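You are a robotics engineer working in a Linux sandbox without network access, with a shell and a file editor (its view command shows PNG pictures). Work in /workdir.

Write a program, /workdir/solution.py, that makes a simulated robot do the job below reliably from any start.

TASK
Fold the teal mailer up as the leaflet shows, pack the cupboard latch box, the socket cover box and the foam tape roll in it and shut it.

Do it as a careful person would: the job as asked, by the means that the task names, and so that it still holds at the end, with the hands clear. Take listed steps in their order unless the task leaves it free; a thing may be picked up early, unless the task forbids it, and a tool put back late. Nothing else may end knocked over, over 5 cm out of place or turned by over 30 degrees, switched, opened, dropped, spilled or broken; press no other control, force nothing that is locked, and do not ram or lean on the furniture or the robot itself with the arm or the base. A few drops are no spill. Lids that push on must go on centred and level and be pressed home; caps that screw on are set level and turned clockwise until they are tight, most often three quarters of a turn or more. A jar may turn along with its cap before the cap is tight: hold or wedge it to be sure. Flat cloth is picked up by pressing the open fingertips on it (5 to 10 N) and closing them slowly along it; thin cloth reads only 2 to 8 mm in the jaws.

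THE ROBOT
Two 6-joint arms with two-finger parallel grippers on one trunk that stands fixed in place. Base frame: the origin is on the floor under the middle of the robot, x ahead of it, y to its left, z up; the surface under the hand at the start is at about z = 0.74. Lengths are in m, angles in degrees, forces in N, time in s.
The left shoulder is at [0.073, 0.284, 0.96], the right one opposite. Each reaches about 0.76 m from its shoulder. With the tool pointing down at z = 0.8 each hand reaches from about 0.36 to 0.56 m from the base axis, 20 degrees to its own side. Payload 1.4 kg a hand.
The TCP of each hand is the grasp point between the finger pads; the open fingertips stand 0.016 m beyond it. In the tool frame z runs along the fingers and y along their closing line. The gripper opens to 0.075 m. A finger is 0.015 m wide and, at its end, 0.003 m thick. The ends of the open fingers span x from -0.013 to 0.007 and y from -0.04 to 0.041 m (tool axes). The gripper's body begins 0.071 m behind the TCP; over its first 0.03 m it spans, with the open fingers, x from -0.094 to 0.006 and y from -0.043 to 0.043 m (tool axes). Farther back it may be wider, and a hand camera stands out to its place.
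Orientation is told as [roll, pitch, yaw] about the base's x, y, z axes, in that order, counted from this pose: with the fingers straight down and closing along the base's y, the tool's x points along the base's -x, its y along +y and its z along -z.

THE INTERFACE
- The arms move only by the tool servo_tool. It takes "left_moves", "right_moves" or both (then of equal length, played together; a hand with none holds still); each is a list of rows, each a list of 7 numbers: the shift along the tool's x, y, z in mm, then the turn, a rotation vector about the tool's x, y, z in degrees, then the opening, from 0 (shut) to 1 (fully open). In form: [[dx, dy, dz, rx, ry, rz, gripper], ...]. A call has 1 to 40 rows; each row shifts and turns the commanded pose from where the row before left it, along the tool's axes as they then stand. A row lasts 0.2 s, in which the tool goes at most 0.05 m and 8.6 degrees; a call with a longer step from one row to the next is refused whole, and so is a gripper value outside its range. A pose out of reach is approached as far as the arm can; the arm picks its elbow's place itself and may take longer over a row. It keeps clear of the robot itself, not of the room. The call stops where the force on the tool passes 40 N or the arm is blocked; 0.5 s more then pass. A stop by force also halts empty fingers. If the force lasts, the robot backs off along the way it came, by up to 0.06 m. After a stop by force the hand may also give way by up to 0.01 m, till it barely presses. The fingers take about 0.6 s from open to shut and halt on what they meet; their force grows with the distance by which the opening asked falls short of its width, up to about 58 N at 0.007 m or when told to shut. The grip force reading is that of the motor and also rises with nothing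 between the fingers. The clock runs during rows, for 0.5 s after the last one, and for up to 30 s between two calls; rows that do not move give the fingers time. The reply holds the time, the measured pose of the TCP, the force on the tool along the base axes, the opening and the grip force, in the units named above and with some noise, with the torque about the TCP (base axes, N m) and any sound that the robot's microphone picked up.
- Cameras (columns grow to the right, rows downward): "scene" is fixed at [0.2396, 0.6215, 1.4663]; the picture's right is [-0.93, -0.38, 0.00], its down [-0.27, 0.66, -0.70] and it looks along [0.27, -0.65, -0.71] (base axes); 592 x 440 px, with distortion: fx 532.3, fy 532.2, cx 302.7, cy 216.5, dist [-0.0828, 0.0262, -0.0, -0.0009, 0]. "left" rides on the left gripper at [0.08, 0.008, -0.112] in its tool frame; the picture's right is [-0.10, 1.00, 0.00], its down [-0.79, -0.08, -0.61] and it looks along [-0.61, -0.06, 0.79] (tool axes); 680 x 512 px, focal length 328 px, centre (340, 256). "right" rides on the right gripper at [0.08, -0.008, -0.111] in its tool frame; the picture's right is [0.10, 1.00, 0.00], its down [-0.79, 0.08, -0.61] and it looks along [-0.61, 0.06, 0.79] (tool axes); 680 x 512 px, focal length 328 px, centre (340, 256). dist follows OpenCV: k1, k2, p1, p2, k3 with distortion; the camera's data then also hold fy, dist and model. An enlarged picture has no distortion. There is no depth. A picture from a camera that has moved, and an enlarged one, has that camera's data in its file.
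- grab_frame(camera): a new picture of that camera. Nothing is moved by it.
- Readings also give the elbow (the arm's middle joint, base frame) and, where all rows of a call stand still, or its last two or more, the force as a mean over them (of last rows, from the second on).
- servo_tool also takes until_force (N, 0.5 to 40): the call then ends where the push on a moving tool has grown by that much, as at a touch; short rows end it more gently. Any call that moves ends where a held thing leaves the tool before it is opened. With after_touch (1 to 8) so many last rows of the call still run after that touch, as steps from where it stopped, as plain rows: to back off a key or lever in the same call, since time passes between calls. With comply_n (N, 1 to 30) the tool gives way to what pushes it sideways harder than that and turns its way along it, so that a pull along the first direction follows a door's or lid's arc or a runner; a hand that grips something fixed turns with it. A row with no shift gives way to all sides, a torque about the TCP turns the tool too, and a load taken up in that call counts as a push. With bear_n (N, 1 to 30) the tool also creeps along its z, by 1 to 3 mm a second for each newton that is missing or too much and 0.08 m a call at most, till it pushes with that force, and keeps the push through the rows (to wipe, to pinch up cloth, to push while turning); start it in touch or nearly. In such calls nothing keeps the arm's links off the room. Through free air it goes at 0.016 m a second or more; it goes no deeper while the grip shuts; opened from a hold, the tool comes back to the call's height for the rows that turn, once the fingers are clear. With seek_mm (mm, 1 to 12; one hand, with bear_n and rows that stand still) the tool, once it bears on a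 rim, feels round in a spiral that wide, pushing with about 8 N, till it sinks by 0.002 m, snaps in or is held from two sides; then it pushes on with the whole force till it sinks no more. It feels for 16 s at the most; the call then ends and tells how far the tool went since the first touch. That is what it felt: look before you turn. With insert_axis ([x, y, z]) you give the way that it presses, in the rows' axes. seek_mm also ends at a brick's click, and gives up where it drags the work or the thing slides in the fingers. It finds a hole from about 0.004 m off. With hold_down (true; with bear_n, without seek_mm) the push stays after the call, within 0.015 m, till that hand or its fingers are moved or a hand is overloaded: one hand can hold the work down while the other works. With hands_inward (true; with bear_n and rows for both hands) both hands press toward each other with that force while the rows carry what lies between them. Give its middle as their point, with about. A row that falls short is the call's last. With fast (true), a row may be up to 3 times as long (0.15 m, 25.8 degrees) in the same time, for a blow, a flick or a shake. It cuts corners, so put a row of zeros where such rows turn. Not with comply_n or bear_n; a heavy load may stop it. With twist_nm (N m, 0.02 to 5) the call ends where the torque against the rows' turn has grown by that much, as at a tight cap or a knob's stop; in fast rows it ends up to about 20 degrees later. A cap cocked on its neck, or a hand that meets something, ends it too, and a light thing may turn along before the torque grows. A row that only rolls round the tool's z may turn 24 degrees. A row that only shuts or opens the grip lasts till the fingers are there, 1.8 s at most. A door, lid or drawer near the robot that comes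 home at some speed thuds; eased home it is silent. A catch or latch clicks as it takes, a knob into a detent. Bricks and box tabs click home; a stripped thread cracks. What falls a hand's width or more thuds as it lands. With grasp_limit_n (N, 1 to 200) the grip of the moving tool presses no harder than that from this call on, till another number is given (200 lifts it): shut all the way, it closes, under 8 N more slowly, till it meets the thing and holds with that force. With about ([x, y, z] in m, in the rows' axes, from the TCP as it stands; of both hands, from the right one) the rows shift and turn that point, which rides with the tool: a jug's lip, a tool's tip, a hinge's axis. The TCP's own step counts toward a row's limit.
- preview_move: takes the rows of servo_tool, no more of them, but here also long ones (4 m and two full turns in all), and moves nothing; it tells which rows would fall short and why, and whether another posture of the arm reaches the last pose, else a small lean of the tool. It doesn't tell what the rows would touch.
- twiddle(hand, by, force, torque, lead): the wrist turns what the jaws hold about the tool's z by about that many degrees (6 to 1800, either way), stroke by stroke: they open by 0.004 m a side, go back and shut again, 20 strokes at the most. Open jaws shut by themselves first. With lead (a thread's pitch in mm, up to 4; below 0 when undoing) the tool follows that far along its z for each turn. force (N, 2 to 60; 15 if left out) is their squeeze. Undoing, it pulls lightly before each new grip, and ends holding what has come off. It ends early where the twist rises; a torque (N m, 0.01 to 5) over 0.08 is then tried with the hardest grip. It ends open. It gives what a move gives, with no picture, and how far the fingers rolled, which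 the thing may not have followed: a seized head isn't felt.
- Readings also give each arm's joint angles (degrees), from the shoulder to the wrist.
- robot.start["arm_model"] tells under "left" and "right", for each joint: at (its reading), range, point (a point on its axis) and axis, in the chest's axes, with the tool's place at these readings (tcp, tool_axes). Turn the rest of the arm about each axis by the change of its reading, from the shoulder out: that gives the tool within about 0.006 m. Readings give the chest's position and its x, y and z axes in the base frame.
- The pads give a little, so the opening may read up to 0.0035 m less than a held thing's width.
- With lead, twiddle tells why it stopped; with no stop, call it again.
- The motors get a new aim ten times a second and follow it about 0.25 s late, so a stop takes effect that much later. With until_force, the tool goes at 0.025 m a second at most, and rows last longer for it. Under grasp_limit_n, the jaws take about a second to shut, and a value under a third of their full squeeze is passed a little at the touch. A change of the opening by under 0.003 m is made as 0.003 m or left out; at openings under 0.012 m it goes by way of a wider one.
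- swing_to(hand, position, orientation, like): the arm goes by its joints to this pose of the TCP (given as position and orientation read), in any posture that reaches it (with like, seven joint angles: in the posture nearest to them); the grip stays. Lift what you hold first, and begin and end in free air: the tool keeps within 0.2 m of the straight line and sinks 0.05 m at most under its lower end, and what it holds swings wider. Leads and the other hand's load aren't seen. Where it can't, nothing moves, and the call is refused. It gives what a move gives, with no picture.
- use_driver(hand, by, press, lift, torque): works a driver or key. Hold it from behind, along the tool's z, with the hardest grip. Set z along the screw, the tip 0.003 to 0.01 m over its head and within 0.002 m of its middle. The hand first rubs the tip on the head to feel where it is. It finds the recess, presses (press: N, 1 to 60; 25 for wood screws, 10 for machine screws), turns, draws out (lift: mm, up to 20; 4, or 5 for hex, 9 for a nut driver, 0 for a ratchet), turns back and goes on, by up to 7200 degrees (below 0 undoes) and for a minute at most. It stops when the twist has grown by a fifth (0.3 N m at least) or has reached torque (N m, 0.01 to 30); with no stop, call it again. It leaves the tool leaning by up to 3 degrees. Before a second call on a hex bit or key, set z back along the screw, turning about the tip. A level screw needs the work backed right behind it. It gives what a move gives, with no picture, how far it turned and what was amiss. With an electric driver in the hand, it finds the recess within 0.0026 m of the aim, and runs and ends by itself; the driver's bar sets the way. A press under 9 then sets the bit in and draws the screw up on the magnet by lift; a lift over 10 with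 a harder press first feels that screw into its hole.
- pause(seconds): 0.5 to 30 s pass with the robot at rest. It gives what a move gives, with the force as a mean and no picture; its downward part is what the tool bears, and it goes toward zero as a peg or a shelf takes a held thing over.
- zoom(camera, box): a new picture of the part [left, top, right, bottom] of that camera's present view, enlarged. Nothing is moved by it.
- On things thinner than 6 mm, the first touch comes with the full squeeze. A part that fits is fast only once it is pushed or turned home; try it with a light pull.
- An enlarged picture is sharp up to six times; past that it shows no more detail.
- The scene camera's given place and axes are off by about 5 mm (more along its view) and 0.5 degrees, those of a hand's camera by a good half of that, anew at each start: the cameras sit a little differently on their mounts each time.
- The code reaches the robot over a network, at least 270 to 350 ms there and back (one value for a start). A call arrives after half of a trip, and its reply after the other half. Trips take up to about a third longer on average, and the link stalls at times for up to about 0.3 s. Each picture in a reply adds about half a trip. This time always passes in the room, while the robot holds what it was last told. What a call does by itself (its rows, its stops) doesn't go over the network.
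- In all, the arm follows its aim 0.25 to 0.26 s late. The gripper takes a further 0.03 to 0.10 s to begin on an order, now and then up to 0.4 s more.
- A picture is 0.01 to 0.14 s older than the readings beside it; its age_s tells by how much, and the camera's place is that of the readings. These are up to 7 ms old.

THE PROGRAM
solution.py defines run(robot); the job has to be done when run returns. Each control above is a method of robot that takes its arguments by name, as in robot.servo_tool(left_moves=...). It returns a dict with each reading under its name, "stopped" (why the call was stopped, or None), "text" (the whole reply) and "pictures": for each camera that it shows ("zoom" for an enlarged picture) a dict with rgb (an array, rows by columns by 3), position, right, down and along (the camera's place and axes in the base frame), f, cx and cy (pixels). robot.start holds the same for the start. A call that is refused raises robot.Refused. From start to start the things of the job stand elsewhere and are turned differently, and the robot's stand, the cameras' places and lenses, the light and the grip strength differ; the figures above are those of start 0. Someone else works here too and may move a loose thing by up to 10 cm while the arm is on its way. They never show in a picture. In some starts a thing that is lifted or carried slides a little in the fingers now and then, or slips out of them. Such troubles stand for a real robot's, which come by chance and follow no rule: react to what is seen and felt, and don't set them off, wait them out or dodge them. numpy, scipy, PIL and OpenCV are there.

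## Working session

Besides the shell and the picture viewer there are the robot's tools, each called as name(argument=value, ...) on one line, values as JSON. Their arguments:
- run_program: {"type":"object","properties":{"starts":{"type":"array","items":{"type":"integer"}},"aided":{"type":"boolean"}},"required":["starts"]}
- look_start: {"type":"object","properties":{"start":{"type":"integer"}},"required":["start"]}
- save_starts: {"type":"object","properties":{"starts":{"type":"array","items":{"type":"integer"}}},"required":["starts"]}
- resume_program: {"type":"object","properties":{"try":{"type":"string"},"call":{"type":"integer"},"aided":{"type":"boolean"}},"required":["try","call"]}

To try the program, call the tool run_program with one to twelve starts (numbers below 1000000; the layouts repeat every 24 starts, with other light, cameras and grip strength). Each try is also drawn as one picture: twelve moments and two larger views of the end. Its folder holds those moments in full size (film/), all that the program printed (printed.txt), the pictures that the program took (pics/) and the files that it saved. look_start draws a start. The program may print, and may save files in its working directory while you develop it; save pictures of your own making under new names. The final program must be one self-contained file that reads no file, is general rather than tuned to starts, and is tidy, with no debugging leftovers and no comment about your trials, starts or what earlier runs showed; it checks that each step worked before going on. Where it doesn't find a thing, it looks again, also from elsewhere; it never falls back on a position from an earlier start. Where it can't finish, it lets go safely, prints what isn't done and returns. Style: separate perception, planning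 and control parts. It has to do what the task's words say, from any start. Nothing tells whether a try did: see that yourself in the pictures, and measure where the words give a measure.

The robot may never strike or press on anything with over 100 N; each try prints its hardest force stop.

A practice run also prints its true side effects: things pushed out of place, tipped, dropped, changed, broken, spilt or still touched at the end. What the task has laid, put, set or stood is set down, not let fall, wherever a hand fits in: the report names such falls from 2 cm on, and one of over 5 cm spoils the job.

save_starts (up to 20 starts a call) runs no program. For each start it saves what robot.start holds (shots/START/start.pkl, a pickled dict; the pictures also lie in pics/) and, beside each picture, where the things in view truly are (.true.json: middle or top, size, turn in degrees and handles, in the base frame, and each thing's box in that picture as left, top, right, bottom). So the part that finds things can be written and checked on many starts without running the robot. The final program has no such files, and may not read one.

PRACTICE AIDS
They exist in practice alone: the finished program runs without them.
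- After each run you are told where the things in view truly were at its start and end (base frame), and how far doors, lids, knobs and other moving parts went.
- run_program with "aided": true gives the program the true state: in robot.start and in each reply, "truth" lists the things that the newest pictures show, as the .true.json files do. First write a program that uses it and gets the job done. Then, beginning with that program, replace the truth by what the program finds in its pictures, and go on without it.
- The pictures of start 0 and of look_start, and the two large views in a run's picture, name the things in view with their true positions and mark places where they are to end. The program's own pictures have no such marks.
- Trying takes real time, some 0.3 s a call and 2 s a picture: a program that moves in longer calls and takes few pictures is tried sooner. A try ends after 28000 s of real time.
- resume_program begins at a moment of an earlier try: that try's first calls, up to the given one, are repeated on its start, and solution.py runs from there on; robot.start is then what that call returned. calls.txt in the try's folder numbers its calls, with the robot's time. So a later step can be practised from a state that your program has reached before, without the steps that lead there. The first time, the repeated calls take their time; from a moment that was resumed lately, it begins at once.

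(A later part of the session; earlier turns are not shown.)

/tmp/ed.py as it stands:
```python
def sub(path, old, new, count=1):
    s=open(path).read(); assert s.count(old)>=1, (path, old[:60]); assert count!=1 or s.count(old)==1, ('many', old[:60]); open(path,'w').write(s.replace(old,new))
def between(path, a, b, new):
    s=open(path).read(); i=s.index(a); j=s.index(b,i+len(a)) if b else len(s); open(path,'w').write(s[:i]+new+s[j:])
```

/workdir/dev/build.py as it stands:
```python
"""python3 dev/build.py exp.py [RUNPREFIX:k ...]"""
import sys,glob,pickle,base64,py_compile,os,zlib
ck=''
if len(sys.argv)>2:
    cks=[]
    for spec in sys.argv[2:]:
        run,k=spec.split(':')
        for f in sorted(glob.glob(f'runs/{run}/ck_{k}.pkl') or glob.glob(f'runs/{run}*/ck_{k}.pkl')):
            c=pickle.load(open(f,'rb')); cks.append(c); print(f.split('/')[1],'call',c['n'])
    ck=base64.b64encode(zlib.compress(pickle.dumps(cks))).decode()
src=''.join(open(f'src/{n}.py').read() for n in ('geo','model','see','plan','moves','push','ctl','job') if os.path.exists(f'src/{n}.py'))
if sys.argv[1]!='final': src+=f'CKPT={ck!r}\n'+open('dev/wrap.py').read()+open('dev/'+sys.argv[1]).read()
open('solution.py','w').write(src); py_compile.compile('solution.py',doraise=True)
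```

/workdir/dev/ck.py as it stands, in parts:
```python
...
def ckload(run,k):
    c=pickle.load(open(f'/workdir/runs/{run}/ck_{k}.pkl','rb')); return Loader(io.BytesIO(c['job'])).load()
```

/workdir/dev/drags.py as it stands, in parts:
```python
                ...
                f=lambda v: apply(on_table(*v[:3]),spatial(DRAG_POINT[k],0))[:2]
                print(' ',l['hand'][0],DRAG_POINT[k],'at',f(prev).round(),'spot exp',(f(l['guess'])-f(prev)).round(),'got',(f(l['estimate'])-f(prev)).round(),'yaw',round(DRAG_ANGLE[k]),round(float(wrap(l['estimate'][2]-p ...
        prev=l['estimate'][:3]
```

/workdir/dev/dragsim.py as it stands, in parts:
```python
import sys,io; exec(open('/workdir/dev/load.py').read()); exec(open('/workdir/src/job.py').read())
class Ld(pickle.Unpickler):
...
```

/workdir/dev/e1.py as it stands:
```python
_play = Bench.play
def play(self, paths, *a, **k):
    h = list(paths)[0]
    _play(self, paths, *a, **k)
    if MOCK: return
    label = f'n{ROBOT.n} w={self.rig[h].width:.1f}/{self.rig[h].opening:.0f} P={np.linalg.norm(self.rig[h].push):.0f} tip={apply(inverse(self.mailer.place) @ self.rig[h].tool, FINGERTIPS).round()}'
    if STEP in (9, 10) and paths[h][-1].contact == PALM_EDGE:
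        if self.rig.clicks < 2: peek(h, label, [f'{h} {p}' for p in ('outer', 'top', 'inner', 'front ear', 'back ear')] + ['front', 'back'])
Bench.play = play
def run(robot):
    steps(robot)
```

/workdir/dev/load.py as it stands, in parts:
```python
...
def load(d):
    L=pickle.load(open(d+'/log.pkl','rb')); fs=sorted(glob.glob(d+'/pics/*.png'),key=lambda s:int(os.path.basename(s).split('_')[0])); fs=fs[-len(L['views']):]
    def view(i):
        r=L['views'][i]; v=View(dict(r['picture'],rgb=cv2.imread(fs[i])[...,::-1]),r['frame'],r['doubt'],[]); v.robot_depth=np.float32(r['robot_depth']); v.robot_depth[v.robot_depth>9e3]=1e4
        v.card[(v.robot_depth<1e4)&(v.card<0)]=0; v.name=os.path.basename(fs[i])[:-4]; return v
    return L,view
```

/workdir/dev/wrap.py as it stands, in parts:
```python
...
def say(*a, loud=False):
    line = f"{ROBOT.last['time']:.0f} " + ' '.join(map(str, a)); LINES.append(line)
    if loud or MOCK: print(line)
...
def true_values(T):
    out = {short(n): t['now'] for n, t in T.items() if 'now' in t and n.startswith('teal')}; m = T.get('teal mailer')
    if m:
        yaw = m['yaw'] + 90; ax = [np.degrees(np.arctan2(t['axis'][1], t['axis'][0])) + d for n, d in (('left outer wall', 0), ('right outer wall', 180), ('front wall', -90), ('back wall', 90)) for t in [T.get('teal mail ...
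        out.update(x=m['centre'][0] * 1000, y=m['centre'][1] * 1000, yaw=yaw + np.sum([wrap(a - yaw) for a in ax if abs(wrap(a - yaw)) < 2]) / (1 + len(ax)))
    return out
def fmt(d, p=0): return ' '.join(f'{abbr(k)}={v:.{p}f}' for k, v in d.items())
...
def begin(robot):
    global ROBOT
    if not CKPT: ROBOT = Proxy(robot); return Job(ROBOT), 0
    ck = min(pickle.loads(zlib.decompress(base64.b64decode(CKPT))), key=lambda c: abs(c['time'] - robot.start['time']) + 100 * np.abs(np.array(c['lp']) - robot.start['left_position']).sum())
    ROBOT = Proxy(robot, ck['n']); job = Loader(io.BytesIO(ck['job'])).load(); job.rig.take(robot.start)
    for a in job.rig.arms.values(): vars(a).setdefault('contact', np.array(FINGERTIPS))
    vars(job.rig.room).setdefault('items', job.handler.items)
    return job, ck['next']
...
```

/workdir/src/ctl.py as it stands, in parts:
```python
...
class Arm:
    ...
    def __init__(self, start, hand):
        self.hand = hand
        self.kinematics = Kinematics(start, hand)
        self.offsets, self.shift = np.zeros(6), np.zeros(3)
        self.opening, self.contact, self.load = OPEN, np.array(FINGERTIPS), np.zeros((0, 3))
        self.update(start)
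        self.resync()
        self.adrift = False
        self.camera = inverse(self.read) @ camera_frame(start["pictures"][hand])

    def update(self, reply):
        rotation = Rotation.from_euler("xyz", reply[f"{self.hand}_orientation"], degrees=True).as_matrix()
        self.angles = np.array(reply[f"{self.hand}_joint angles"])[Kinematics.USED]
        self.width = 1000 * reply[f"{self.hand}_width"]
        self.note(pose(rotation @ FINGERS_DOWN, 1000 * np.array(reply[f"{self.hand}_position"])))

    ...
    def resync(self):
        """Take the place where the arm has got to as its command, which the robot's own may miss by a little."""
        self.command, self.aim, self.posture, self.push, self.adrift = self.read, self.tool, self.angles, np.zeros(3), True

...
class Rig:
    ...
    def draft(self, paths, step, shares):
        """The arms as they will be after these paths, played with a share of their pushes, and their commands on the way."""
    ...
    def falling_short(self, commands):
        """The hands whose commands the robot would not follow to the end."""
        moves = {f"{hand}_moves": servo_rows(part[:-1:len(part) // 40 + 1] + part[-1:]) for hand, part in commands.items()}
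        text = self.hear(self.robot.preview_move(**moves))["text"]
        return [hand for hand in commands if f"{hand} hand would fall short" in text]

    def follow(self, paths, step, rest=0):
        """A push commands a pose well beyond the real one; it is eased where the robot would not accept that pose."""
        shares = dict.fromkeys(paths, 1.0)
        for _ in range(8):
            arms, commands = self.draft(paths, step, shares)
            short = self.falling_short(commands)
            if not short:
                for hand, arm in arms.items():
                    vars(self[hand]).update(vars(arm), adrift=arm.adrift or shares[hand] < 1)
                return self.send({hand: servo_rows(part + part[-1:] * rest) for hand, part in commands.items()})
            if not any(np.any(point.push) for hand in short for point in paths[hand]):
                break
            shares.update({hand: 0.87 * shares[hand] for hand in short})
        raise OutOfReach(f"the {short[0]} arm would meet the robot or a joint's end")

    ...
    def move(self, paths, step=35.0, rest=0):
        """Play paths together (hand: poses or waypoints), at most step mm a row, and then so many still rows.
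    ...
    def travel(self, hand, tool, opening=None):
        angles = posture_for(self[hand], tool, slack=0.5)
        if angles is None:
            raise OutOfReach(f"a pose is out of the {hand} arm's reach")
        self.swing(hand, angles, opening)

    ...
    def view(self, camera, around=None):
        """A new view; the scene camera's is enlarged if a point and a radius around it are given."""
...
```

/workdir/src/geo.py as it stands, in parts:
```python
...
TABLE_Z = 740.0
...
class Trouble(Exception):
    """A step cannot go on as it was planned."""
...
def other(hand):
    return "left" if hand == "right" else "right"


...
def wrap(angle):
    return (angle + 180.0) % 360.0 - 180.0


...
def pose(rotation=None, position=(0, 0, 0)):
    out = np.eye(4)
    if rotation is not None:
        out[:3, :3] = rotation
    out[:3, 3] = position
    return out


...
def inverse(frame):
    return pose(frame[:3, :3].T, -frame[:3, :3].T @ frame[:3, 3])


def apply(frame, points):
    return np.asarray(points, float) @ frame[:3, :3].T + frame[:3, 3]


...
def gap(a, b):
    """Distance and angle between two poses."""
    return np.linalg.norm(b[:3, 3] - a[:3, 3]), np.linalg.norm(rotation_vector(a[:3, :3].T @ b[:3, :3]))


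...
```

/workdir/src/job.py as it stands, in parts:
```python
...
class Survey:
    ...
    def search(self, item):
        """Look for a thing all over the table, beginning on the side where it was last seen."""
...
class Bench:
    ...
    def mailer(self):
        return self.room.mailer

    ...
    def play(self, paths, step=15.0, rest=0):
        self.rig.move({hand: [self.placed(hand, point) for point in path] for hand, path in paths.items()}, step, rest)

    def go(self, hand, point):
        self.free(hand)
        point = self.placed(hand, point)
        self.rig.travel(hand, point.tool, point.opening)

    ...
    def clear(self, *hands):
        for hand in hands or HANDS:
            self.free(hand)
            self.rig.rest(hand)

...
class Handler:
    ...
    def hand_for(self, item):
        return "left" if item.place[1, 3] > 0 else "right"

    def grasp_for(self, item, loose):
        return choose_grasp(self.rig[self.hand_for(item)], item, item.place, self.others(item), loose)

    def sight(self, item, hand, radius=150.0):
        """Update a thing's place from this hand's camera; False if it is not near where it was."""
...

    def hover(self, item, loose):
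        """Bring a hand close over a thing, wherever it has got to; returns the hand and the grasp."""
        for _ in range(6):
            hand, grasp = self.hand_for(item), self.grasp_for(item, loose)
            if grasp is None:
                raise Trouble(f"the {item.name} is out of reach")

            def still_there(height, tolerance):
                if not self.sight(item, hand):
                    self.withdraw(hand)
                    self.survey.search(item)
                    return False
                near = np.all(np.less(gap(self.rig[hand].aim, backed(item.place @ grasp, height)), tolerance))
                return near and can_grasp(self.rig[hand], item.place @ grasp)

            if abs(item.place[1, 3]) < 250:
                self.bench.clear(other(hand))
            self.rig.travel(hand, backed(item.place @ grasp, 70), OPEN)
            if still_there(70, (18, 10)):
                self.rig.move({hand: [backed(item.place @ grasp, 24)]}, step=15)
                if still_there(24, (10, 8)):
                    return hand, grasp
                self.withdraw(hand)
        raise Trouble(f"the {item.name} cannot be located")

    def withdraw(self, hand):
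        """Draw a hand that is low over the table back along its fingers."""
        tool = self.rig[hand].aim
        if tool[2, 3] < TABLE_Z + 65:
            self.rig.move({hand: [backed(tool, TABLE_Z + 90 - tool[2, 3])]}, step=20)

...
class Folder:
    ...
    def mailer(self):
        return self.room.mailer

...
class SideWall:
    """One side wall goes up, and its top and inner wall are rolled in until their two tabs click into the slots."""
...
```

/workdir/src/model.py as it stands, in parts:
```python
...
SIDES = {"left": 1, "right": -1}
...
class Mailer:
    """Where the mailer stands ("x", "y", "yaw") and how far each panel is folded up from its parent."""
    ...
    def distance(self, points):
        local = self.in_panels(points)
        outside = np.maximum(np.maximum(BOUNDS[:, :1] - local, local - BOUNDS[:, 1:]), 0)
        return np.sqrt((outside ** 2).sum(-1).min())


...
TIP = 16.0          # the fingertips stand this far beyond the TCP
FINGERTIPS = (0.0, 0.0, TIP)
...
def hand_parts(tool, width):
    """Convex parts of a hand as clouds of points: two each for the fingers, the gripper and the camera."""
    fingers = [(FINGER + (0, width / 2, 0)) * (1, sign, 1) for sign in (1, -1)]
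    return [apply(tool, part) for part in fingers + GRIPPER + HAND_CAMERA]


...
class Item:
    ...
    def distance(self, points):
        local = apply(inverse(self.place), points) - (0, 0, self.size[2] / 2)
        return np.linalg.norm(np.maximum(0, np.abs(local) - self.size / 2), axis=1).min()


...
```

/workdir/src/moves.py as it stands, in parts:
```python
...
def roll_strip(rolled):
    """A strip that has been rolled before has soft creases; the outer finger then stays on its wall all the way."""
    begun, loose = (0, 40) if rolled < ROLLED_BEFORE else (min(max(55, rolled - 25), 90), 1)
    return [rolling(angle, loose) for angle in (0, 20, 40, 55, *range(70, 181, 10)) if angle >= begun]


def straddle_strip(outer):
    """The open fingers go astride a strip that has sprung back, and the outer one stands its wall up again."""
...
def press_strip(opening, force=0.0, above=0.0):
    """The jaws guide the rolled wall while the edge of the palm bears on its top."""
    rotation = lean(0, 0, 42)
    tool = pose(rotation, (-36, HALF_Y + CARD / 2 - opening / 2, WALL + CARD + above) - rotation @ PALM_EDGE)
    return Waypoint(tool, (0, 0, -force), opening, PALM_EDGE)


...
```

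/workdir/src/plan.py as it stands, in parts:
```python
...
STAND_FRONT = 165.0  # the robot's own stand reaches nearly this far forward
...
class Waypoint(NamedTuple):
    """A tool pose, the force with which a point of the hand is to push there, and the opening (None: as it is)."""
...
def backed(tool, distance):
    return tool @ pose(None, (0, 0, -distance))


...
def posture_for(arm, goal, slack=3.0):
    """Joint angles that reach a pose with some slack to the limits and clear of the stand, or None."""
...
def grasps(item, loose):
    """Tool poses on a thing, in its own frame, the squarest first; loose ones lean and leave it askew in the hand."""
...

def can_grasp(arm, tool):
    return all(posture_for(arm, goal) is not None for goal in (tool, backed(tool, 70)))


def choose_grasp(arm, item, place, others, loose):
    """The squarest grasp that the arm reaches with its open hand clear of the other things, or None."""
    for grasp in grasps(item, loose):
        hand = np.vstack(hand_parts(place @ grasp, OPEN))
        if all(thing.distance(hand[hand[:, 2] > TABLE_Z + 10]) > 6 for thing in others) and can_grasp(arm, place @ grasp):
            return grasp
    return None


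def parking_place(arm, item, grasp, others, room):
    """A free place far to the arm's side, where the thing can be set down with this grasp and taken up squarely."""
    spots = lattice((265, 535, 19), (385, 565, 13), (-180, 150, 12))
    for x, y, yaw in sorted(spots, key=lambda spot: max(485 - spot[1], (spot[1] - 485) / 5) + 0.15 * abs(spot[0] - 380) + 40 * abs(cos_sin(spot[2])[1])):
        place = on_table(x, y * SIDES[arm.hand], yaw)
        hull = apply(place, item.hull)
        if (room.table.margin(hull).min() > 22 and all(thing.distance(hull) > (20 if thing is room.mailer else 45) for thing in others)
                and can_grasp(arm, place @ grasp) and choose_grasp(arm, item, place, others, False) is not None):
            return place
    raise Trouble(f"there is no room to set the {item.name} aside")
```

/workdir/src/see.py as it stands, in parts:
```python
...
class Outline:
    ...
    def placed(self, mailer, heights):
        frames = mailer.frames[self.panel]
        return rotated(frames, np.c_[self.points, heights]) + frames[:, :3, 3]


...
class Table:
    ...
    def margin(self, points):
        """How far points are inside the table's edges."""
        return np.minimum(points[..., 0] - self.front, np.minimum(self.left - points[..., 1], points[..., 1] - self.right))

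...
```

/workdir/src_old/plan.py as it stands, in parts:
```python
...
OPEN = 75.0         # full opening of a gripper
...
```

```bash
cd /workdir; cat /tmp/ed.py; cp -r src /tmp/src_c16; python3 - <<'EOF'
exec(open('/tmp/ed.py').read())
sub('src/plan.py','''def can_grasp(arm, tool):
    return all(posture_for(arm, goal) is not None for goal in (tool, backed(tool, 70)))


def choose_grasp(arm, item, place, others, loose):
    """The squarest grasp that the arm reaches with its open hand clear of the other things, or None."""
    for grasp in grasps(item, loose):
        hand = np.vstack(hand_parts(place @ grasp, OPEN))
        body = hand[hand[:, 2] > TABLE_Z + 10]
        if all(thing.distance(body) > 6 for thing in others) and can_grasp(arm, place @ grasp):
            return grasp
    return None
''','''def can_grasp(arm, tool):
    return (not any(np.all(np.less(gap(tool, refused), (30, 14))) for refused in arm.refused)
            and all(posture_for(arm, goal) is not None for goal in (tool, backed(tool, 70))))


def cramp(tool):
    """By how much a hand is nearer to the robot's own stand than it should be."""
    return max(0, STAND_FRONT + 10 - np.vstack(hand_parts(tool, OPEN))[:, 0].min())


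def choose_grasp(arm, item, place, others, loose):
    """The squarest grasp that the arm reaches with its open hand clear of the other things, or None.

    A loose one may also be cramped, as little as can be.
    """
    cramped = []
    for grasp in grasps(item, loose):
        hand = np.vstack(hand_parts(place @ grasp, OPEN))
        body = hand[hand[:, 2] > TABLE_Z + 10]
        if all(thing.distance(body) > 6 for thing in others) and can_grasp(arm, place @ grasp):
            if not cramp(place @ grasp):
                return grasp
            cramped.append(grasp)
    return min(cramped, key=lambda grasp: cramp(place @ grasp)) if cramped and loose else None
''')
sub('src/plan.py','''        if (room.table.margin(hull).min() > 22
''','''        if (room.table.margin(hull).min() > 22 and not cramp(place @ grasp)
''')
sub('src/ctl.py','''        self.update(start)
        self.resync()
''','''        self.refused = []  # grasps that the robot would not go to
        self.update(start)
        self.resync()
''')
sub('src/ctl.py','''    def follow(self, paths, step, rest=0):
''','''    def accepts(self, hand, tool):
        """Whether the robot would take a hand straight to a pose."""
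        with suppress(OutOfReach):
            return not self.falling_short(self.draft({hand: [Waypoint(tool)]}, 15, {hand: 1.0})[1])
        return False

    def follow(self, paths, step, rest=0):
''')
between('src/job.py','''    def hover(self, item, loose):''','''    def withdraw(self, hand):''','''    def is_poised(self, item, hand, grasp, height, tolerance):
        """Whether the hand is at this height over the thing as it now lies, and can go straight on to the grasp."""
        arm = self.rig[hand]
        if not self.sight(item, hand):
            self.withdraw(hand)
            self.survey.search(item)
            return False
        near = np.all(np.less(gap(arm.aim, backed(item.place @ grasp, height)), tolerance))
        if near and not self.rig.accepts(hand, item.place @ grasp):
            arm.refused.append(item.place @ grasp)
        return near and can_grasp(arm, item.place @ grasp)

    def hover(self, item, loose):
        """Bring a hand close over a thing, wherever it has got to; returns the hand and the grasp."""
        for _ in range(8):
            hand, grasp = self.hand_for(item), self.grasp_for(item, loose)
            if grasp is None:
                raise Trouble(f"the {item.name} is out of reach")
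            if abs(item.place[1, 3]) < 250:
                self.bench.clear(other(hand))
            try:
                self.rig.travel(hand, backed(item.place @ grasp, 70), OPEN)
            except OutOfReach:
                self.rig[hand].refused.append(item.place @ grasp)
                continue
            if self.is_poised(item, hand, grasp, 70, (18, 10)):
                self.rig.move({hand: [backed(item.place @ grasp, 24)]}, step=15)
                if self.is_poised(item, hand, grasp, 24, (10, 8)):
                    return hand, grasp
                self.withdraw(hand)
        raise Trouble(f"the {item.name} cannot be located")

''')
sub('dev/wrap.py',"vars(a).setdefault('contact', np.array(FINGERTIPS))","vars(a).setdefault('contact', np.array(FINGERTIPS)); vars(a).setdefault('refused', [])")
EOF
grep -n "def hover" -A 30 src/job.py | tail -12; python3 dev/build.py e5.py && time python3 dev/mock.py -q 1 10 13
```

```text
def sub(path, old, new, count=1):
    s=open(path).read(); assert s.count(old)>=1, (path, old[:60]); assert count!=1 or s.count(old)==1, ('many', old[:60]); open(path,'w').write(s.replace(old,new))
def between(path, a, b, new):
    s=open(path).read(); i=s.index(a); j=s.index(b,i+len(a)) if b else len(s); open(path,'w').write(s[:i]+new+s[j:])
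373-
374-    def withdraw(self, hand):
375-        """Draw a hand that is low over the table back along its fingers."""
376-        tool = self.rig[hand].aim
377-        if tool[2, 3] < TABLE_Z + 65:
378-            self.rig.move({hand: [backed(tool, TABLE_Z + 90 - tool[2, 3])]}, step=20)
379-
380-    def pick(self, item, hand, grasp):
381-        tool = self.taken_at = item.place @ grasp
382-        self.rig.move({hand: [tool]}, step=8)
383-        if not item.size[1] - 12 < self.rig.grip(hand, 0, 14 if item.round else 25) < item.size[1] + 6:
384-            raise Trouble(f"the {item.name} is not in the fingers")
start 1
   101.0 DONE
   
start 10
   112.7 DONE
   
start 13
   101.1 DONE
   
real	0m18.671s
user	0m17.979s
sys	0m0.736s
```

```bash
cd /workdir; awk '/== 9/,0' runs/069_start15/log.txt | cut -c1-230 | head -90
```

```text
780 == 9 roll the left side wall
792 look#33 n462 l2 0.2s [407.   3.  -0.] back=84
804 look#34 n472 l2 0.2s [406.   3.  -0.] front=85
807   lag 474 r at [  9. -41.   2.] short by [8. 5. 5.]
810 look#35 n477 l1 0.1s [405.   2.  -1.] 
824 look#36 n485 l2 0.6s [405.   2.  -0.] LO=-1 LI=7 ERR LI=13 LT=-11
838   grip left 2.5
844   lag 494 l at [-12. 103. 134.] short by [-5. -8. -4.]
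848 look#37 n498 l2 0.2s [407.   3.  -1.] LO=38 ERR LI=13 LT=-12
865   peek v112 n504 w=9.0/7 P=0 tip=[24. 89. 25.] LO=90.0 LT=69.4 LI=110.7 LFE=89.5 LBE=89.5 front=84.3 back=83.6
865 SKIP lock
871 look#38 n510 l2 0.9s [409.   1.  -1.] LO=51 LT=48 LI=61 ERR LI=-7 LFE=11 LT=6 LBE=9
882   peek v115 n514 w=74.9/75 P=2 tip=[ 1. 71. 91.] LO=90.7 LT=47.8 LI=60.5 LFE=94.7 LBE=94.1 front=84.2 back=83.4
887   ~ 517 stopped in row 14 (right hand): the force on the tool passed its limit at 40 N (the readings are from after the stop); the commanded pose is now the measured one
887 TROUBLE 517 stopped in row 14 (right hand): the force on the tool passed its limit at 40 N
893   ~ 521 stopped in row 10 (right hand): the force on the tool passed its limit at 40 N (the readings are from after the stop); the commanded pose is now the measured one
893 TROUBLE 521 stopped in row 10 (right hand): the force on the tool passed its limit at 40 N
896   lag 523 l at [14. 49. 60.] short by [ -9.   4. -18.]
900   lag 526 l at [-30.  69. 116.] short by [ 8. -7.  8.]
904   lag 528 l at [-68. 308. 174.] short by [ 9. -6. -1.]
905   anchor 529 l True [9.8 3.1] -> [0.7 0.5] False
908   lag 531 r at [-47. -51. 104.] short by [5. 5. 6.]
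912   anchor 534 r True [3.9 3.7] -> [1.5 0.7] False
929 look#39 n543 l5 9.4s [428. -46.  -4.] LO=51 LT=6 LI=73 ERR LT=18 LI=-17
938 look#40 n546 l1 0.1s [429. -48.  -4.]  ERR LI=-17 LT=18
944   grip left 2.5
952 look#41 n556 l2 0.1s [403.  -2.  -1.]  ERR LI=-19 LT=17
962 look#42 n561 r1 0.1s [404.  -1.  -1.]  ERR LI=-17
965   peek v125 n563 w=0.0/0 P=0 tip=[  5. -40.  16.] RO=0.2 RT=-0.2 RFE=97.6 RBE=94.0 front=83.7 back=80.3 lid=-0.9
977   peek v126 n570 w=74.5/75 P=2 tip=[ 0. 72. 91.] LO=91.1 LT=5.2 LI=72.4 LFE=98.6 LBE=95.4 front=83.6 back=80.3 lid=-0.9
983   ~ 573 stopped in row 19 (right hand): the force on the tool passed its limit at 40 N (the readings are from after the stop); the commanded pose is now the measured one
983 TROUBLE 573 stopped in row 19 (right hand): the force on the tool passed its limit at 40 N
989   ~ 577 stopped in row 9 (right hand): the force on the tool passed its limit at 40 N (the readings are from after the stop); the commanded pose is now the measured one
989 TROUBLE 577 stopped in row 9 (right hand): the force on the tool passed its limit at 40 N
992   lag 579 l at [ 6. 53. 62.] short by [-16.   9. -18.]
1000   anchor 585 l True [4.4 1.7] -> [0.4 0.6] False
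1003   lag 587 r at [-47. -51. 104.] short by [7. 5. 6.]
1007   anchor 590 r True [3.5 3.1] -> [1.4 0.6] False
1015 look#43 n596 l4 5.6s [410. -57.   1.] LO=52 LT=6 LI=74 ERR LT=11 LI=-11
1024 look#44 n599 l1 0.1s [413. -60.   1.]  ERR LI=-12 LT=10
1031   grip left 2.9
1038 look#45 n609 l2 0.1s [404.   1.   0.]  ERR LI=-12 LT=10
1048 look#46 n614 r1 0.1s [405.   3.   0.]  ERR LI=-10
1051   peek v135 n616 w=0.0/0 P=0 tip=[  6. -40.  16.] RO=0.0 RT=0.0 RFE=97.2 RBE=93.6 front=84.3 back=80.6 lid=-1.0
1063   peek v136 n623 w=74.9/75 P=2 tip=[ 0. 72. 91.] LO=91.1 LT=5.4 LI=74.1 LFE=99.5 LBE=95.3 front=84.2 back=80.6 lid=-1.0
1068   ~ 626 stopped in row 18 (right hand): the force on the tool passed its limit at 40 N (the readings are from after the stop); the commanded pose is now the measured one
1068 TROUBLE 626 stopped in row 18 (right hand): the force on the tool passed its limit at 40 N
1075   ~ 630 stopped in row 10 (right hand): the force on the tool passed its limit at 40 N (the readings are from after the stop); the commanded pose is now the measured one
1075 TROUBLE 630 stopped in row 10 (right hand): the force on the tool passed its limit at 40 N
1075 FAILED in 9 
```

```bash
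cd /workdir; python3 dev/c.py 069_start15 500 530; python3 dev/c.py 069_start15 566 580; diff <(grep -A22 "^def rolling" runs/069_start15/solution.py) <(grep -A22 "^def rolling" src/moves.py)
```

```text
500 t852 l8 | l F[-8 -4 3 ]=10 P0 d[-1 1 -1 ] 0° w0 | r F[-1 -2 22 ]=22 P20 d[-78 -56 -60 ] 20° w0
502 t857 l17 | l F[ 8 2 -3 ]=9 P2 d[-1 -2 1 ] 0° w60 | r F[-2 -0 20 ]=20 P20 d[-78 -56 -60 ] 20° w0
504 t865 l32 | l F[ 0 -1 3 ]=3 P0 d[3 3 2 ] 1° w9 | r F[-2 -1 22 ]=22 P20 d[-78 -56 -60 ] 20° w0
506 t868 l1 grasp_limit_n=200 | l F[-1 1 -0 ]=1 P0 d[2 2 2 ] 1° w40 | r F[-1 -2 22 ]=22 P20 d[-78 -56 -60 ] 20° w0
508 t871 l8 | l F[ 4 -7 -2 ]=8 P0 d[-2 1 0 ] 0° w40 | r F[-0 -3 20 ]=21 P20 d[-78 -56 -60 ] 20° w0
512 t879 l22 | l F[-7 -5 3 ]=9 P0 d[-0 1 -1 ] 0° w75 | r F[-2 -2 22 ]=23 P20 d[-78 -56 -60 ] 20° w0
514 t882 l11 | l F[ 4 2 -3 ]=5 P2 d[-3 -6 5 ] 2° w75 | r F[-1 0 21 ]=21 P20 d[-78 -56 -60 ] 20° w0
517 t887 l24 | l F[-0 0 3 ]=3 P0 d[ 21 22 -30 ] 21° w46 | r F[ 1 -0 0 ]=1 P20 d[-86 -60 -65 ] 22° w0
519 t890 r9 | l F[-0 1 4 ]=4 P0 d[-0 -1 0 ] 0° w46 | r F[ 2 1 20 ]=20 P20 d[-79 -55 -59 ] 20° w0
521 t893 l19 | l F[ 6 -4 -5 ]=9 P0 d[ 12 38 -31 ] 20° w42 | r F[ 2 1 -0 ]=2 P20 d[-92 -61 -67 ] 24° w0
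523 t896 l1 | l F[-2 1 6 ]=7 P0 d[ -8 4 -17 ] 3° w10 | r F[ 1 -0 0 ]=1 P0 d[3 4 2 ] 1° w0
524 t897 l1 grasp_limit_n=200 | l F[-0 1 3 ]=3 P0 d[ -4 0 -10 ] 2° w35 | r F[ 0 -0 1 ]=1 P0 d[3 4 2 ] 1° w0
526 t900 l5 | l F[ 4 -2 -2 ]=4 P0 d[ 8 -7 8 ] 3° w35 | r F[-0 -0 2 ]=2 P0 d[4 3 2 ] 1° w0
528 t904 l13 | l F[-6 -1 -1 ]=6 P0 d[ 8 -6 -1 ] 3° w35 | r F[-0 -1 1 ]=1 P0 d[4 3 2 ] 1° w0
529 t905 hand=left position=[0 3459725478690361, 0 30876956152664353, 0 9329432770833475] orientation=[3 3329860881863747, -1 5266721500367155, 0 31724818003683397] like=[0 08107442455953806, 12 053973675450766, 0 0, 101 80474532546168, 64 64473079898029, 93 34125732236042, 0 399738612769587] | l F[ 2 -0 0 ]=2 P0 d[-0 -0 1 ] 0° w35 | r F[ 0 -1 1 ]=2 P0 d[4 3 2 ] 1° w0
566 t969 r13 | l F[ 3 -1 1 ]=3 P0 d[-1 0 1 ] 0° w40 | r F[-4 -3 22 ]=23 P20 d[-76 -57 -60 ] 20° w0
568 t973 l13 | l F[-1 -2 1 ]=2 P0 d[-0 1 -1 ] 0° w74 | r F[-2 -1 22 ]=22 P20 d[-76 -55 -60 ] 19° w0
570 t977 l12 | l F[ 0 3 -5 ]=6 P2 d[-2 -7 5 ] 2° w74 | r F[-1 -1 22 ]=22 P20 d[-76 -55 -59 ] 19° w0
573 t983 l29 | l F[-2 2 4 ]=5 P0 d[ 26 20 -32 ] 22° w46 | r F[ 1 1 -0 ]=2 P20 d[-87 -61 -67 ] 22° w0
575 t986 r10 | l F[-0 2 3 ]=3 P0 d[-3 1 -1 ] 1° w46 | r F[ 2 1 22 ]=22 P20 d[-77 -53 -58 ] 19° w0
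577 t989 l19 | l F[-0 1 2 ]=2 P0 d[ 19 33 -33 ] 22° w48 | r F[ 1 1 -0 ]=2 P20 d[-89 -58 -67 ] 23° w0
579 t992 l1 | l F[-0 0 -1 ]=1 P0 d[-15 9 -17 ] 5° w8 | r F[1 1 1 ]=2 P0 d[3 2 2 ] 1° w0
580 t993 l1 grasp_limit_n=200 | l F[-0 0 4 ]=4 P0 d[-10 7 -13 ] 4° w32 | r F[0 0 0 ]=0 P0 d[4 2 2 ] 1° w0
13c13,14
<     return Waypoint(fingertip(point, rotation, -opening / 2), 130 / (radius + 7) * normal * (0, rolled < 100, 1), opening)
---
>     push = 130 / (radius + 7) * normal * (0, rolled < 100, 1)
>     return Waypoint(fingertip(point, rotation, -opening / 2), push, opening)
23d23
<     """The open fingers go astride a strip that has sprung back, and the outer one stands its wall up again."""
```

```bash
cd /workdir; cat dev/load.py dev/ck.py; ls runs/069_start15; sed -n 505,516p runs/069_start15/calls.txt; python3 dev/build.py e1.py; cat > /tmp/t.py <<'EOF'
exec(open('/workdir/dev/ck.py').read())
job=ckload('069_start15',9)
job2=ckload('076_start87',9)
for a,b in ((job,job2),(job.rig,job2.rig),(job.bench,job2.bench),(job.rig['left'],job2.rig['left']),(job.rig['left'].kinematics,job2.rig['left'].kinematics),(job.rig.room,job2.rig.room),(job.rig.room.table,job2.rig.room.table),(job.folder,job2.folder),(job.handler,job2.handler)):
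    print(type(a).__name__, sorted(vars(a)), set(vars(a))^set(vars(b)))
EOF
python3 /tmp/t.py
```

```text
import pickle,glob,sys,os,time
exec(''.join(open(f'/workdir/src/{n}.py').read() for n in ('geo','model','see','plan','moves','push','ctl') if os.path.exists(f'/workdir/src/{n}.py')))
np.set_printoptions(linewidth=200,suppress=True,precision=1)
def load(d):
    L=pickle.load(open(d+'/log.pkl','rb')); fs=sorted(glob.glob(d+'/pics/*.png'),key=lambda s:int(os.path.basename(s).split('_')[0])); fs=fs[-len(L['views']):]
    def view(i):
        r=L['views'][i]; v=View(dict(r['picture'],rgb=cv2.imread(fs[i])[...,::-1]),r['frame'],r['doubt'],[]); v.robot_depth=np.float32(r['robot_depth']); v.robot_depth[v.robot_depth>9e3]=1e4
        v.card[(v.robot_depth<1e4)&(v.card<0)]=0; v.name=os.path.basename(fs[i])[:-4]; return v
    return L,view
"""helper: exec(open('dev/ck.py').read()); job=ckload('076_start83',7)"""
import pickle,io,glob,sys,time
exec(''.join(open(f'/workdir/src/{n}.py').read() for n in ('geo','model','see','plan','moves','push','ctl','job')))
np.set_printoptions(linewidth=200,suppress=True,precision=1)
class Loader(pickle.Unpickler):
    def persistent_load(self,k): return None if k=='ROBOT' else globals()[k]
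def ckload(run,k):
    c=pickle.load(open(f'/workdir/runs/{run}/ck_{k}.pkl','rb')); return Loader(io.BytesIO(c['job'])).load()
calls.txt
ck_1.pkl
ck_2.pkl
ck_3.pkl
ck_4.pkl
ck_5.pkl
ck_6.pkl
ck_7.pkl
ck_8.pkl
ck_9.pkl
film
film.png
log.pkl
log.txt
pics
printed.txt
solution.py
505 865.8 s grab_frame
506 867.6 s servo_tool
507 868.0 s preview_move
508 870.7 s servo_tool
509 871.1 s grab_frame
510 871.8 s zoom
511 873.4 s preview_move
512 878.7 s servo_tool
513 879.2 s preview_move
514 882.3 s servo_tool
515 882.6 s grab_frame
516 883.2 s preview_move
Job ['bench', 'closer', 'folder', 'handler', 'rig', 'survey'] set()
Rig ['arms', 'clicks', 'mounts', 'robot', 'room', 'scene'] set()
Bench ['creased', 'holds', 'rig', 'room', 'spans', 'upset'] set()
Arm ['adrift', 'aim', 'angles', 'camera', 'command', 'contact', 'hand', 'kinematics', 'load', 'offsets', 'opening', 'posture', 'push', 'read', 'shift', 'width'] set()
Kinematics ['axes', 'generators', 'limits', 'points', 'tool', 'zero'] set()
Room ['mailer', 'table'] {'items'}
Table ['front', 'leaflet', 'left', 'right'] set()
Folder ['bench', 'overfolded', 'rig', 'room'] set()
Handler ['bench', 'items', 'packed', 'rig', 'room', 'survey', 'taken_at'] set()
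```

```bash
cd /workdir; cat > dev/mkstate.py <<'EOF'
"""python3 dev/mkstate.py RUN ck call look : a checkpoint at a later call, from the log"""
import sys; exec(open('/workdir/dev/ck.py').read())
run,k,call,look=sys.argv[1],*map(int,sys.argv[2:5])
L=pickle.load(open(f'/workdir/runs/{run}/log.pkl','rb')); n=max(c for c in L['calls'] if c<=call); c=L['calls'][n]
st=dict(n=call,arms={h:dict(m,opening=round(1000*c['reply'][h+'_width']),adrift=False) for h,m in c['arms'].items()},mailer=L['looks'][look]['estimate'])
def plain(o): return {k:plain(v) for k,v in o.items()} if isinstance(o,dict) else o.tolist() if isinstance(o,np.ndarray) else o
open('/workdir/dev/state.py','w').write('STATE='+repr(plain(st))+'\n'); print(n, {h:m['opening'] for h,m in st['arms'].items()})
EOF
python3 dev/mkstate.py 069_start15 9 510 38
cat > dev/e6_head.py <<'EOF'
def restore(robot, hand='left'):
    global STEP, JOB
    job, _ = begin(robot); JOB = job; STEP = 9; ROBOT.n = STATE['n']
    for h, m in STATE['arms'].items(): vars(job.rig[h]).update({k: np.array(v) if isinstance(v, list) else v for k, v in m.items()})
    job.rig.room.mailer = Mailer(STATE['mailer']); job.bench.holds = {other(hand): 'inside'}; job.bench.creased |= {f'{hand} {p}' for p in ('outer', 'top', 'inner')}
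    return job, SideWall(job.folder, hand)
def probe(h, label, cams=None):
    a = JOB.rig[h]; I = inverse(JOB.rig.room.mailer.place); ROBOT.fresh = {}
    for cam in cams or (h,): JOB.rig.view(cam, (apply(JOB.rig.room.mailer.place, (0, 50 * SIDES[h], 60)), 130)) if cam == 'scene' else JOB.rig.view(cam)
    T = true_values(ROBOT.fresh); c = ROBOT.fresh.get('teal mailer', {}).get('centre')
    say(f'v{len(VIEWS)-1}', label, fmt({k: T[k] for k in [f'{h} {p}' for p in ('outer', 'top', 'inner', 'front ear', 'back ear')] + ['front', 'back'] if k in T}), 'base', c and apply(I, 1000 * np.array(c)).round(),
        f'w={a.width:.0f}/{a.opening:.0f}', 'tips', *[apply(I @ a.tool, (0, s * a.width / 2, TIP)).round() for s in (1, -1)], 'F', *[np.round(ROBOT.last[f'{x}_wrist_force']) for x in (h, other(h))], 'g', ROBOT.last[f'{h}_grip_force'], loud=True)
EOF
cat > dev/e6_body.py <<'EOF'
def run(robot):
    job, wall = restore(robot); bench, rig, hand = job.bench, job.rig, 'left'
    try:
        way_in, roll = straddle_strip(wall.mailer[wall.outer]), roll_strip(wall.rolled)
        bench.go(hand, way_in[0]); bench.play({hand: way_in}, step=14); probe(hand, 'straddled', (hand, 'scene'))
        for i, p in enumerate(roll + [press_strip(7, above=12)]):
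            try: rig.follow({hand: [bench.placed(hand, p)]}, 7)
            except Stopped: probe(hand, f'stopped {i}', (hand, 'scene', other(hand))); break
            probe(hand, f'p{i}', (hand, 'scene'))
    except Exception: say(traceback.format_exc()[-700:], loud=True)
EOF
cat dev/state.py dev/e6_head.py dev/e6_body.py > dev/e6.py; python3 dev/build.py e6.py 069_start15:9
```

```text
508 {'left': 40, 'right': 0}
069_start15 call 450
```

resume_program(try="069_start15", call=510, aided=true)

```text
start 15: the program ran to its end; ended at 917 s after 50 calls; force stops 0; side effects: kit mailer is still touched; kit mailer left side is still touched; kit mailer left inner is still touched; picture: runs/078_start15/film.png
truly, at the start (base frame, m): teal mailer middle [0.385, 0.077, 0.741], turned -90.0 degrees; cupboard latch box middle [0.397, 0.43, 0.749], turned -92.0 degrees; teal mailer inside top [0.389, 0.077, 0.743], turned -90.0 degrees; socket cover box middle [0.492, -0.209, 0.748], turned 85.0 degrees; foam tape roll middle [0.298, -0.207, 0.748], turned 57.0 degrees; teal mailer right wall top middle [0.386, -0.093, 0.741], turned to 0.0 degrees (shut 90.0, open 0.0); teal mailer right inner wall middle [0.386, -0.132, 0.741], turned to 0.0 degrees (shut 90.0, open 0.0); teal mailer right front ear middle [0.297, -0.037, 0.741], turned to -0.0 degrees (shut 90.0, open 0.0); teal mailer right outer wall middle [0.386, -0.053, 0.741], turned to -0.0 degrees (shut 90.0, open 0.0); teal mailer left front ear middle [0.296, 0.191, 0.741], turned to -0.0 degrees (shut 90.0, open 0.0); teal mailer front wall middle [0.295, 0.077, 0.741], turned to -0.0 degrees (shut 90.0, open 0.0); teal mailer left outer wall middle [0.385, 0.207, 0.741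], turned to -0.0 degrees (shut 90.0, open 0.0); teal mailer left wall top middle [0.385, 0.247, 0.741], turned to 0.0 degrees (shut 90.0, open 0.0); teal mailer right back ear middle [0.475, -0.037, 0.741], turned to 0.0 degrees (shut 90.0, open 0.0); teal mailer left inner wall middle [0.385, 0.286, 0.741], turned to 0.0 degrees (shut 90.0, open 0.0); teal mailer left back ear middle [0.474, 0.191, 0.741], turned to 0.0 degrees (shut 90.0, open 0.0)
truly, at the end (base frame, m): teal mailer middle [0.411, 0.0, 0.741], turned -91.0 degrees; cupboard latch box middle [0.386, 0.489, 0.749], turned -179.0 degrees; socket cover box middle [0.39, -0.443, 0.748], turned 1.0 degrees; foam tape roll middle [0.508, -0.442, 0.748], turned 55.0 degrees; teal mailer left outer wall middle [0.413, 0.093, 0.778], turned to 90.1 degrees (shut 90.0, open 0.0); teal mailer left inner wall middle [0.413, 0.087, 0.781], turned to 111.3 degrees (shut 90.0, open 0.0); teal mailer left back ear middle [0.447, 0.089, 0.779], turned to 89.7 degrees (shut 90.0, open 0.0); teal mailer left wall top middle [0.413, 0.09, 0.816], turned to 68.7 degrees (shut 90.0, open 0.0); teal mailer left front ear middle [0.379, 0.09, 0.779], turned to 89.7 degrees (shut 90.0, open 0.0); teal mailer right front ear middle [0.375, -0.086, 0.779], turned to 98.1 degrees (shut 90.0, open 0.0); teal mailer right back ear middle [0.443, -0.089, 0.779], turned to 94.5 degrees (shut 90.0, open 0.0); teal mailer front wall middle [0.353, 0.001, 0.778], turned to 84.3 degrees (shut 90.0, open 0.0); teal mailer back wall middle [0.469, -0.002, 0.778], turned to 83.8 degrees (shut 90.0, open 0.0); teal mailer right outer wall middle [0.408, -0.13, 0.742], turned to 0.1 degrees (shut 90.0, open 0.0); teal mailer left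 lid wing middle [0.482, 0.107, 0.865], turned to 0.0 degrees (shut 90.0, open 0.0); teal mailer right wall top middle [0.407, -0.17, 0.742], turned to -0.1 degrees (shut 90.0, open 0.0)
truly, parts that move: teal mailer right wall top turns from 90 (shut) to 0 (open) degrees: 0 at the start, -0.2 to 0 on the way, -0.1 at the end; teal mailer right inner wall turns from 90 (shut) to 0 (open) degrees: 0 at the start, -0.1 to 0.1 on the way, -0.1 at the end; teal mailer right front ear turns from 90 (shut) to 0 (open) degrees: -0 at the start, -11.5 to 164.7 on the way, 98.1 at the end; teal mailer right outer wall turns from 90 (shut) to 0 (open) degrees: -0 at the start, -0 to 0.1 on the way, 0.1 at the end; teal mailer left front ear turns from 90 (shut) to 0 (open) degrees: -0 at the start, -11.5 to 165.6 on the way, 89.7 at the end; teal mailer front wall turns from 90 (shut) to 0 (open) degrees: -0 at the start, -0 to 142 on the way, 84.3 at the end; teal mailer left outer wall turns from 90 (shut) to 0 (open) degrees: -0 at the start, -0 to 91.1 on the way, 90.1 at the end; teal mailer left wall top turns from 90 (shut) to 0 (open) degrees: 0 at the start, -0.1 to 69.5 on the way, 68.7 at the end
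882 v1 straddled LO=91 LT=48 LI=60 LFE=94 LBE=93 front=84 back=83 base [-0. -1.  1.] w=75/75 tips [ 2. 94. 62.] [  2.  48. 121.] F [ 2.  2. -1.] [-1.  0. 21.] g 0.1
885 v3 p0 LO=81 LT=49 LI=65 LFE=97 LBE=101 front=84 back=84 base [-0. -1.  1.] w=58/58 tips [ -6. 102.  40.] [-4. 52. 70.] F [1. 1. 1.] [-1. -1. 21.] g 0.2
888 v5 p1 LO=84 LT=47 LI=66 LFE=97 LBE=111 front=84 back=85 base [-0. -1.  1.] w=61/61 tips [ -6. 100.  39.] [-5. 46. 67.] F [-1.  2.  3.] [-2. -1. 22.] g 1.6
891 v7 p2 LO=89 LT=35 LI=80 LFE=97 LBE=124 front=84 back=88 base [ 1. -1.  1.] w=58/59 tips [-4. 96. 39.] [-4. 43. 61.] F [-2.  2.  6.] [-0. -0. 19.] g 4.2
894 v9 p3 LO=91 LT=30 LI=88 LFE=99 LBE=125 front=84 back=89 base [ 1. -1.  1.] w=55/55 tips [-3. 95. 39.] [-3. 43. 58.] F [-9.  8. 10.] [-1.  0. 21.] g 6.6
897 v11 p4 LO=91 LT=21 LI=102 LFE=99 LBE=116 front=84 back=88 base [ 2. -1.  1.] w=52/51 tips [-1. 95. 40.] [-1. 45. 55.] F [-12.   9.  16.] [-0. -1. 21.] g 12.6
900 v13 p5 LO=87 LT=55 LI=90 LFE=89 LBE=89 front=84 back=85 base [ 2. -1.  1.] w=45/45 tips [10. 96. 24.] [10. 52. 33.] F [-2.  1.  2.] [-1. -1. 20.] g 0.0
903 v15 p6 LO=88 LT=59 LI=94 LFE=89 LBE=89 front=84 back=84 base [ 2. -1.  1.] w=37/38 tips [15. 96. 22.] [15. 60. 27.] F [-5.  2.  5.] [-1. -1. 21.] g 1.0
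906 v17 p7 LO=89 LT=64 LI=97 LFE=89 LBE=89 front=84 back=84 base [ 2. -1.  1.] w=30/30 tips [21. 98. 22.] [21. 68. 25.] F [-2.  0.  0.] [-1. -0. 22.] g 0.6
909 v19 p8 LO=89 LT=66 LI=103 LFE=89 LBE=89 front=84 back=84 base [ 2. -1.  1.] w=20/20 tips [22. 95. 22.] [22. 75. 23.] F [-2.  2.  2.] [-1. -1. 21.] g 0.9
912 v21 p9 LO=90 LT=69 LI=110 LFE=90 LBE=90 front=84 back=84 base [ 2. -1.  1.] w=9/10 tips [24. 94. 23.] [24. 86. 23.] F [-1.  0.  1.] [-1. -1. 21.] g 20.4
915 v23 p10 LO=90 LT=69 LI=111 LFE=90 LBE=90 front=84 back=84 base [ 2. -1.  1.] w=9/7 tips [24. 95. 24.] [24. 87. 24.] F [-0.  0. -1.] [-2. -1. 21.] g 20.3
```

```bash
cd /workdir; ls runs/078_start15/pics | grep png | head -30; cat dev/m.py
```

```text
565_zoom.png
571_left.png
572_zoom.png
575_left.png
576_zoom.png
579_left.png
580_zoom.png
583_left.png
584_zoom.png
587_left.png
588_zoom.png
591_left.png
592_zoom.png
595_left.png
596_zoom.png
599_left.png
600_zoom.png
603_left.png
604_zoom.png
607_left.png
608_zoom.png
611_left.png
612_zoom.png
615_left.png
616_zoom.png
"""montage: python3 dev/m.py RUN cols scale name..."""
import sys,glob,os
from PIL import Image,ImageDraw
run=sys.argv[1]
run=sorted(glob.glob('runs/*'),key=lambda s:int(os.path.basename(s).split('_')[0]))[-1] if run=='-' else glob.glob(f'runs/{run}*')[0]
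cols=int(sys.argv[2]); sc=float(sys.argv[3])
fs=[]
for n in sys.argv[4:]:
    if ':' in n:
        a,b=n.split(':'); al=sorted(glob.glob(f'{run}/pics/*.png'),key=lambda s:int(os.path.basename(s).split('_')[0])); fs+=al[int(a) if a else None:int(b) if b else None]
    elif n.isdigit(): fs+=sorted(glob.glob(f'{run}/pics/{int(n):03d}_*.png'))
    else: fs+=sorted(glob.glob(f'{run}/{n}'))
ims=[Image.open(f).convert('RGB') for f in fs]
w=int(max(i.width for i in ims)*sc); h=int(max(i.height for i in ims)*sc)
out=Image.new('RGB',(w*cols,h*((len(ims)+cols-1)//cols)))
for k,(f,i) in enumerate(zip(fs,ims)):
    i=i.resize((int(i.width*sc),int(i.height*sc)),Image.LANCZOS).point(lambda v:int(255*(v/255)**0.75)); ImageDraw.Draw(i).text((3,3),os.path.basename(f)[:-4],fill='yellow'); out.paste(i,(w*(k%cols),h*(k//cols)))
out.save('dev/a.png'); print(run,len(fs))
```

```bash
cd /workdir; python3 dev/m.py 078 4 0.68 571 572 575 576 583 584 591 592
```

```text
runs/078_start15 8
```

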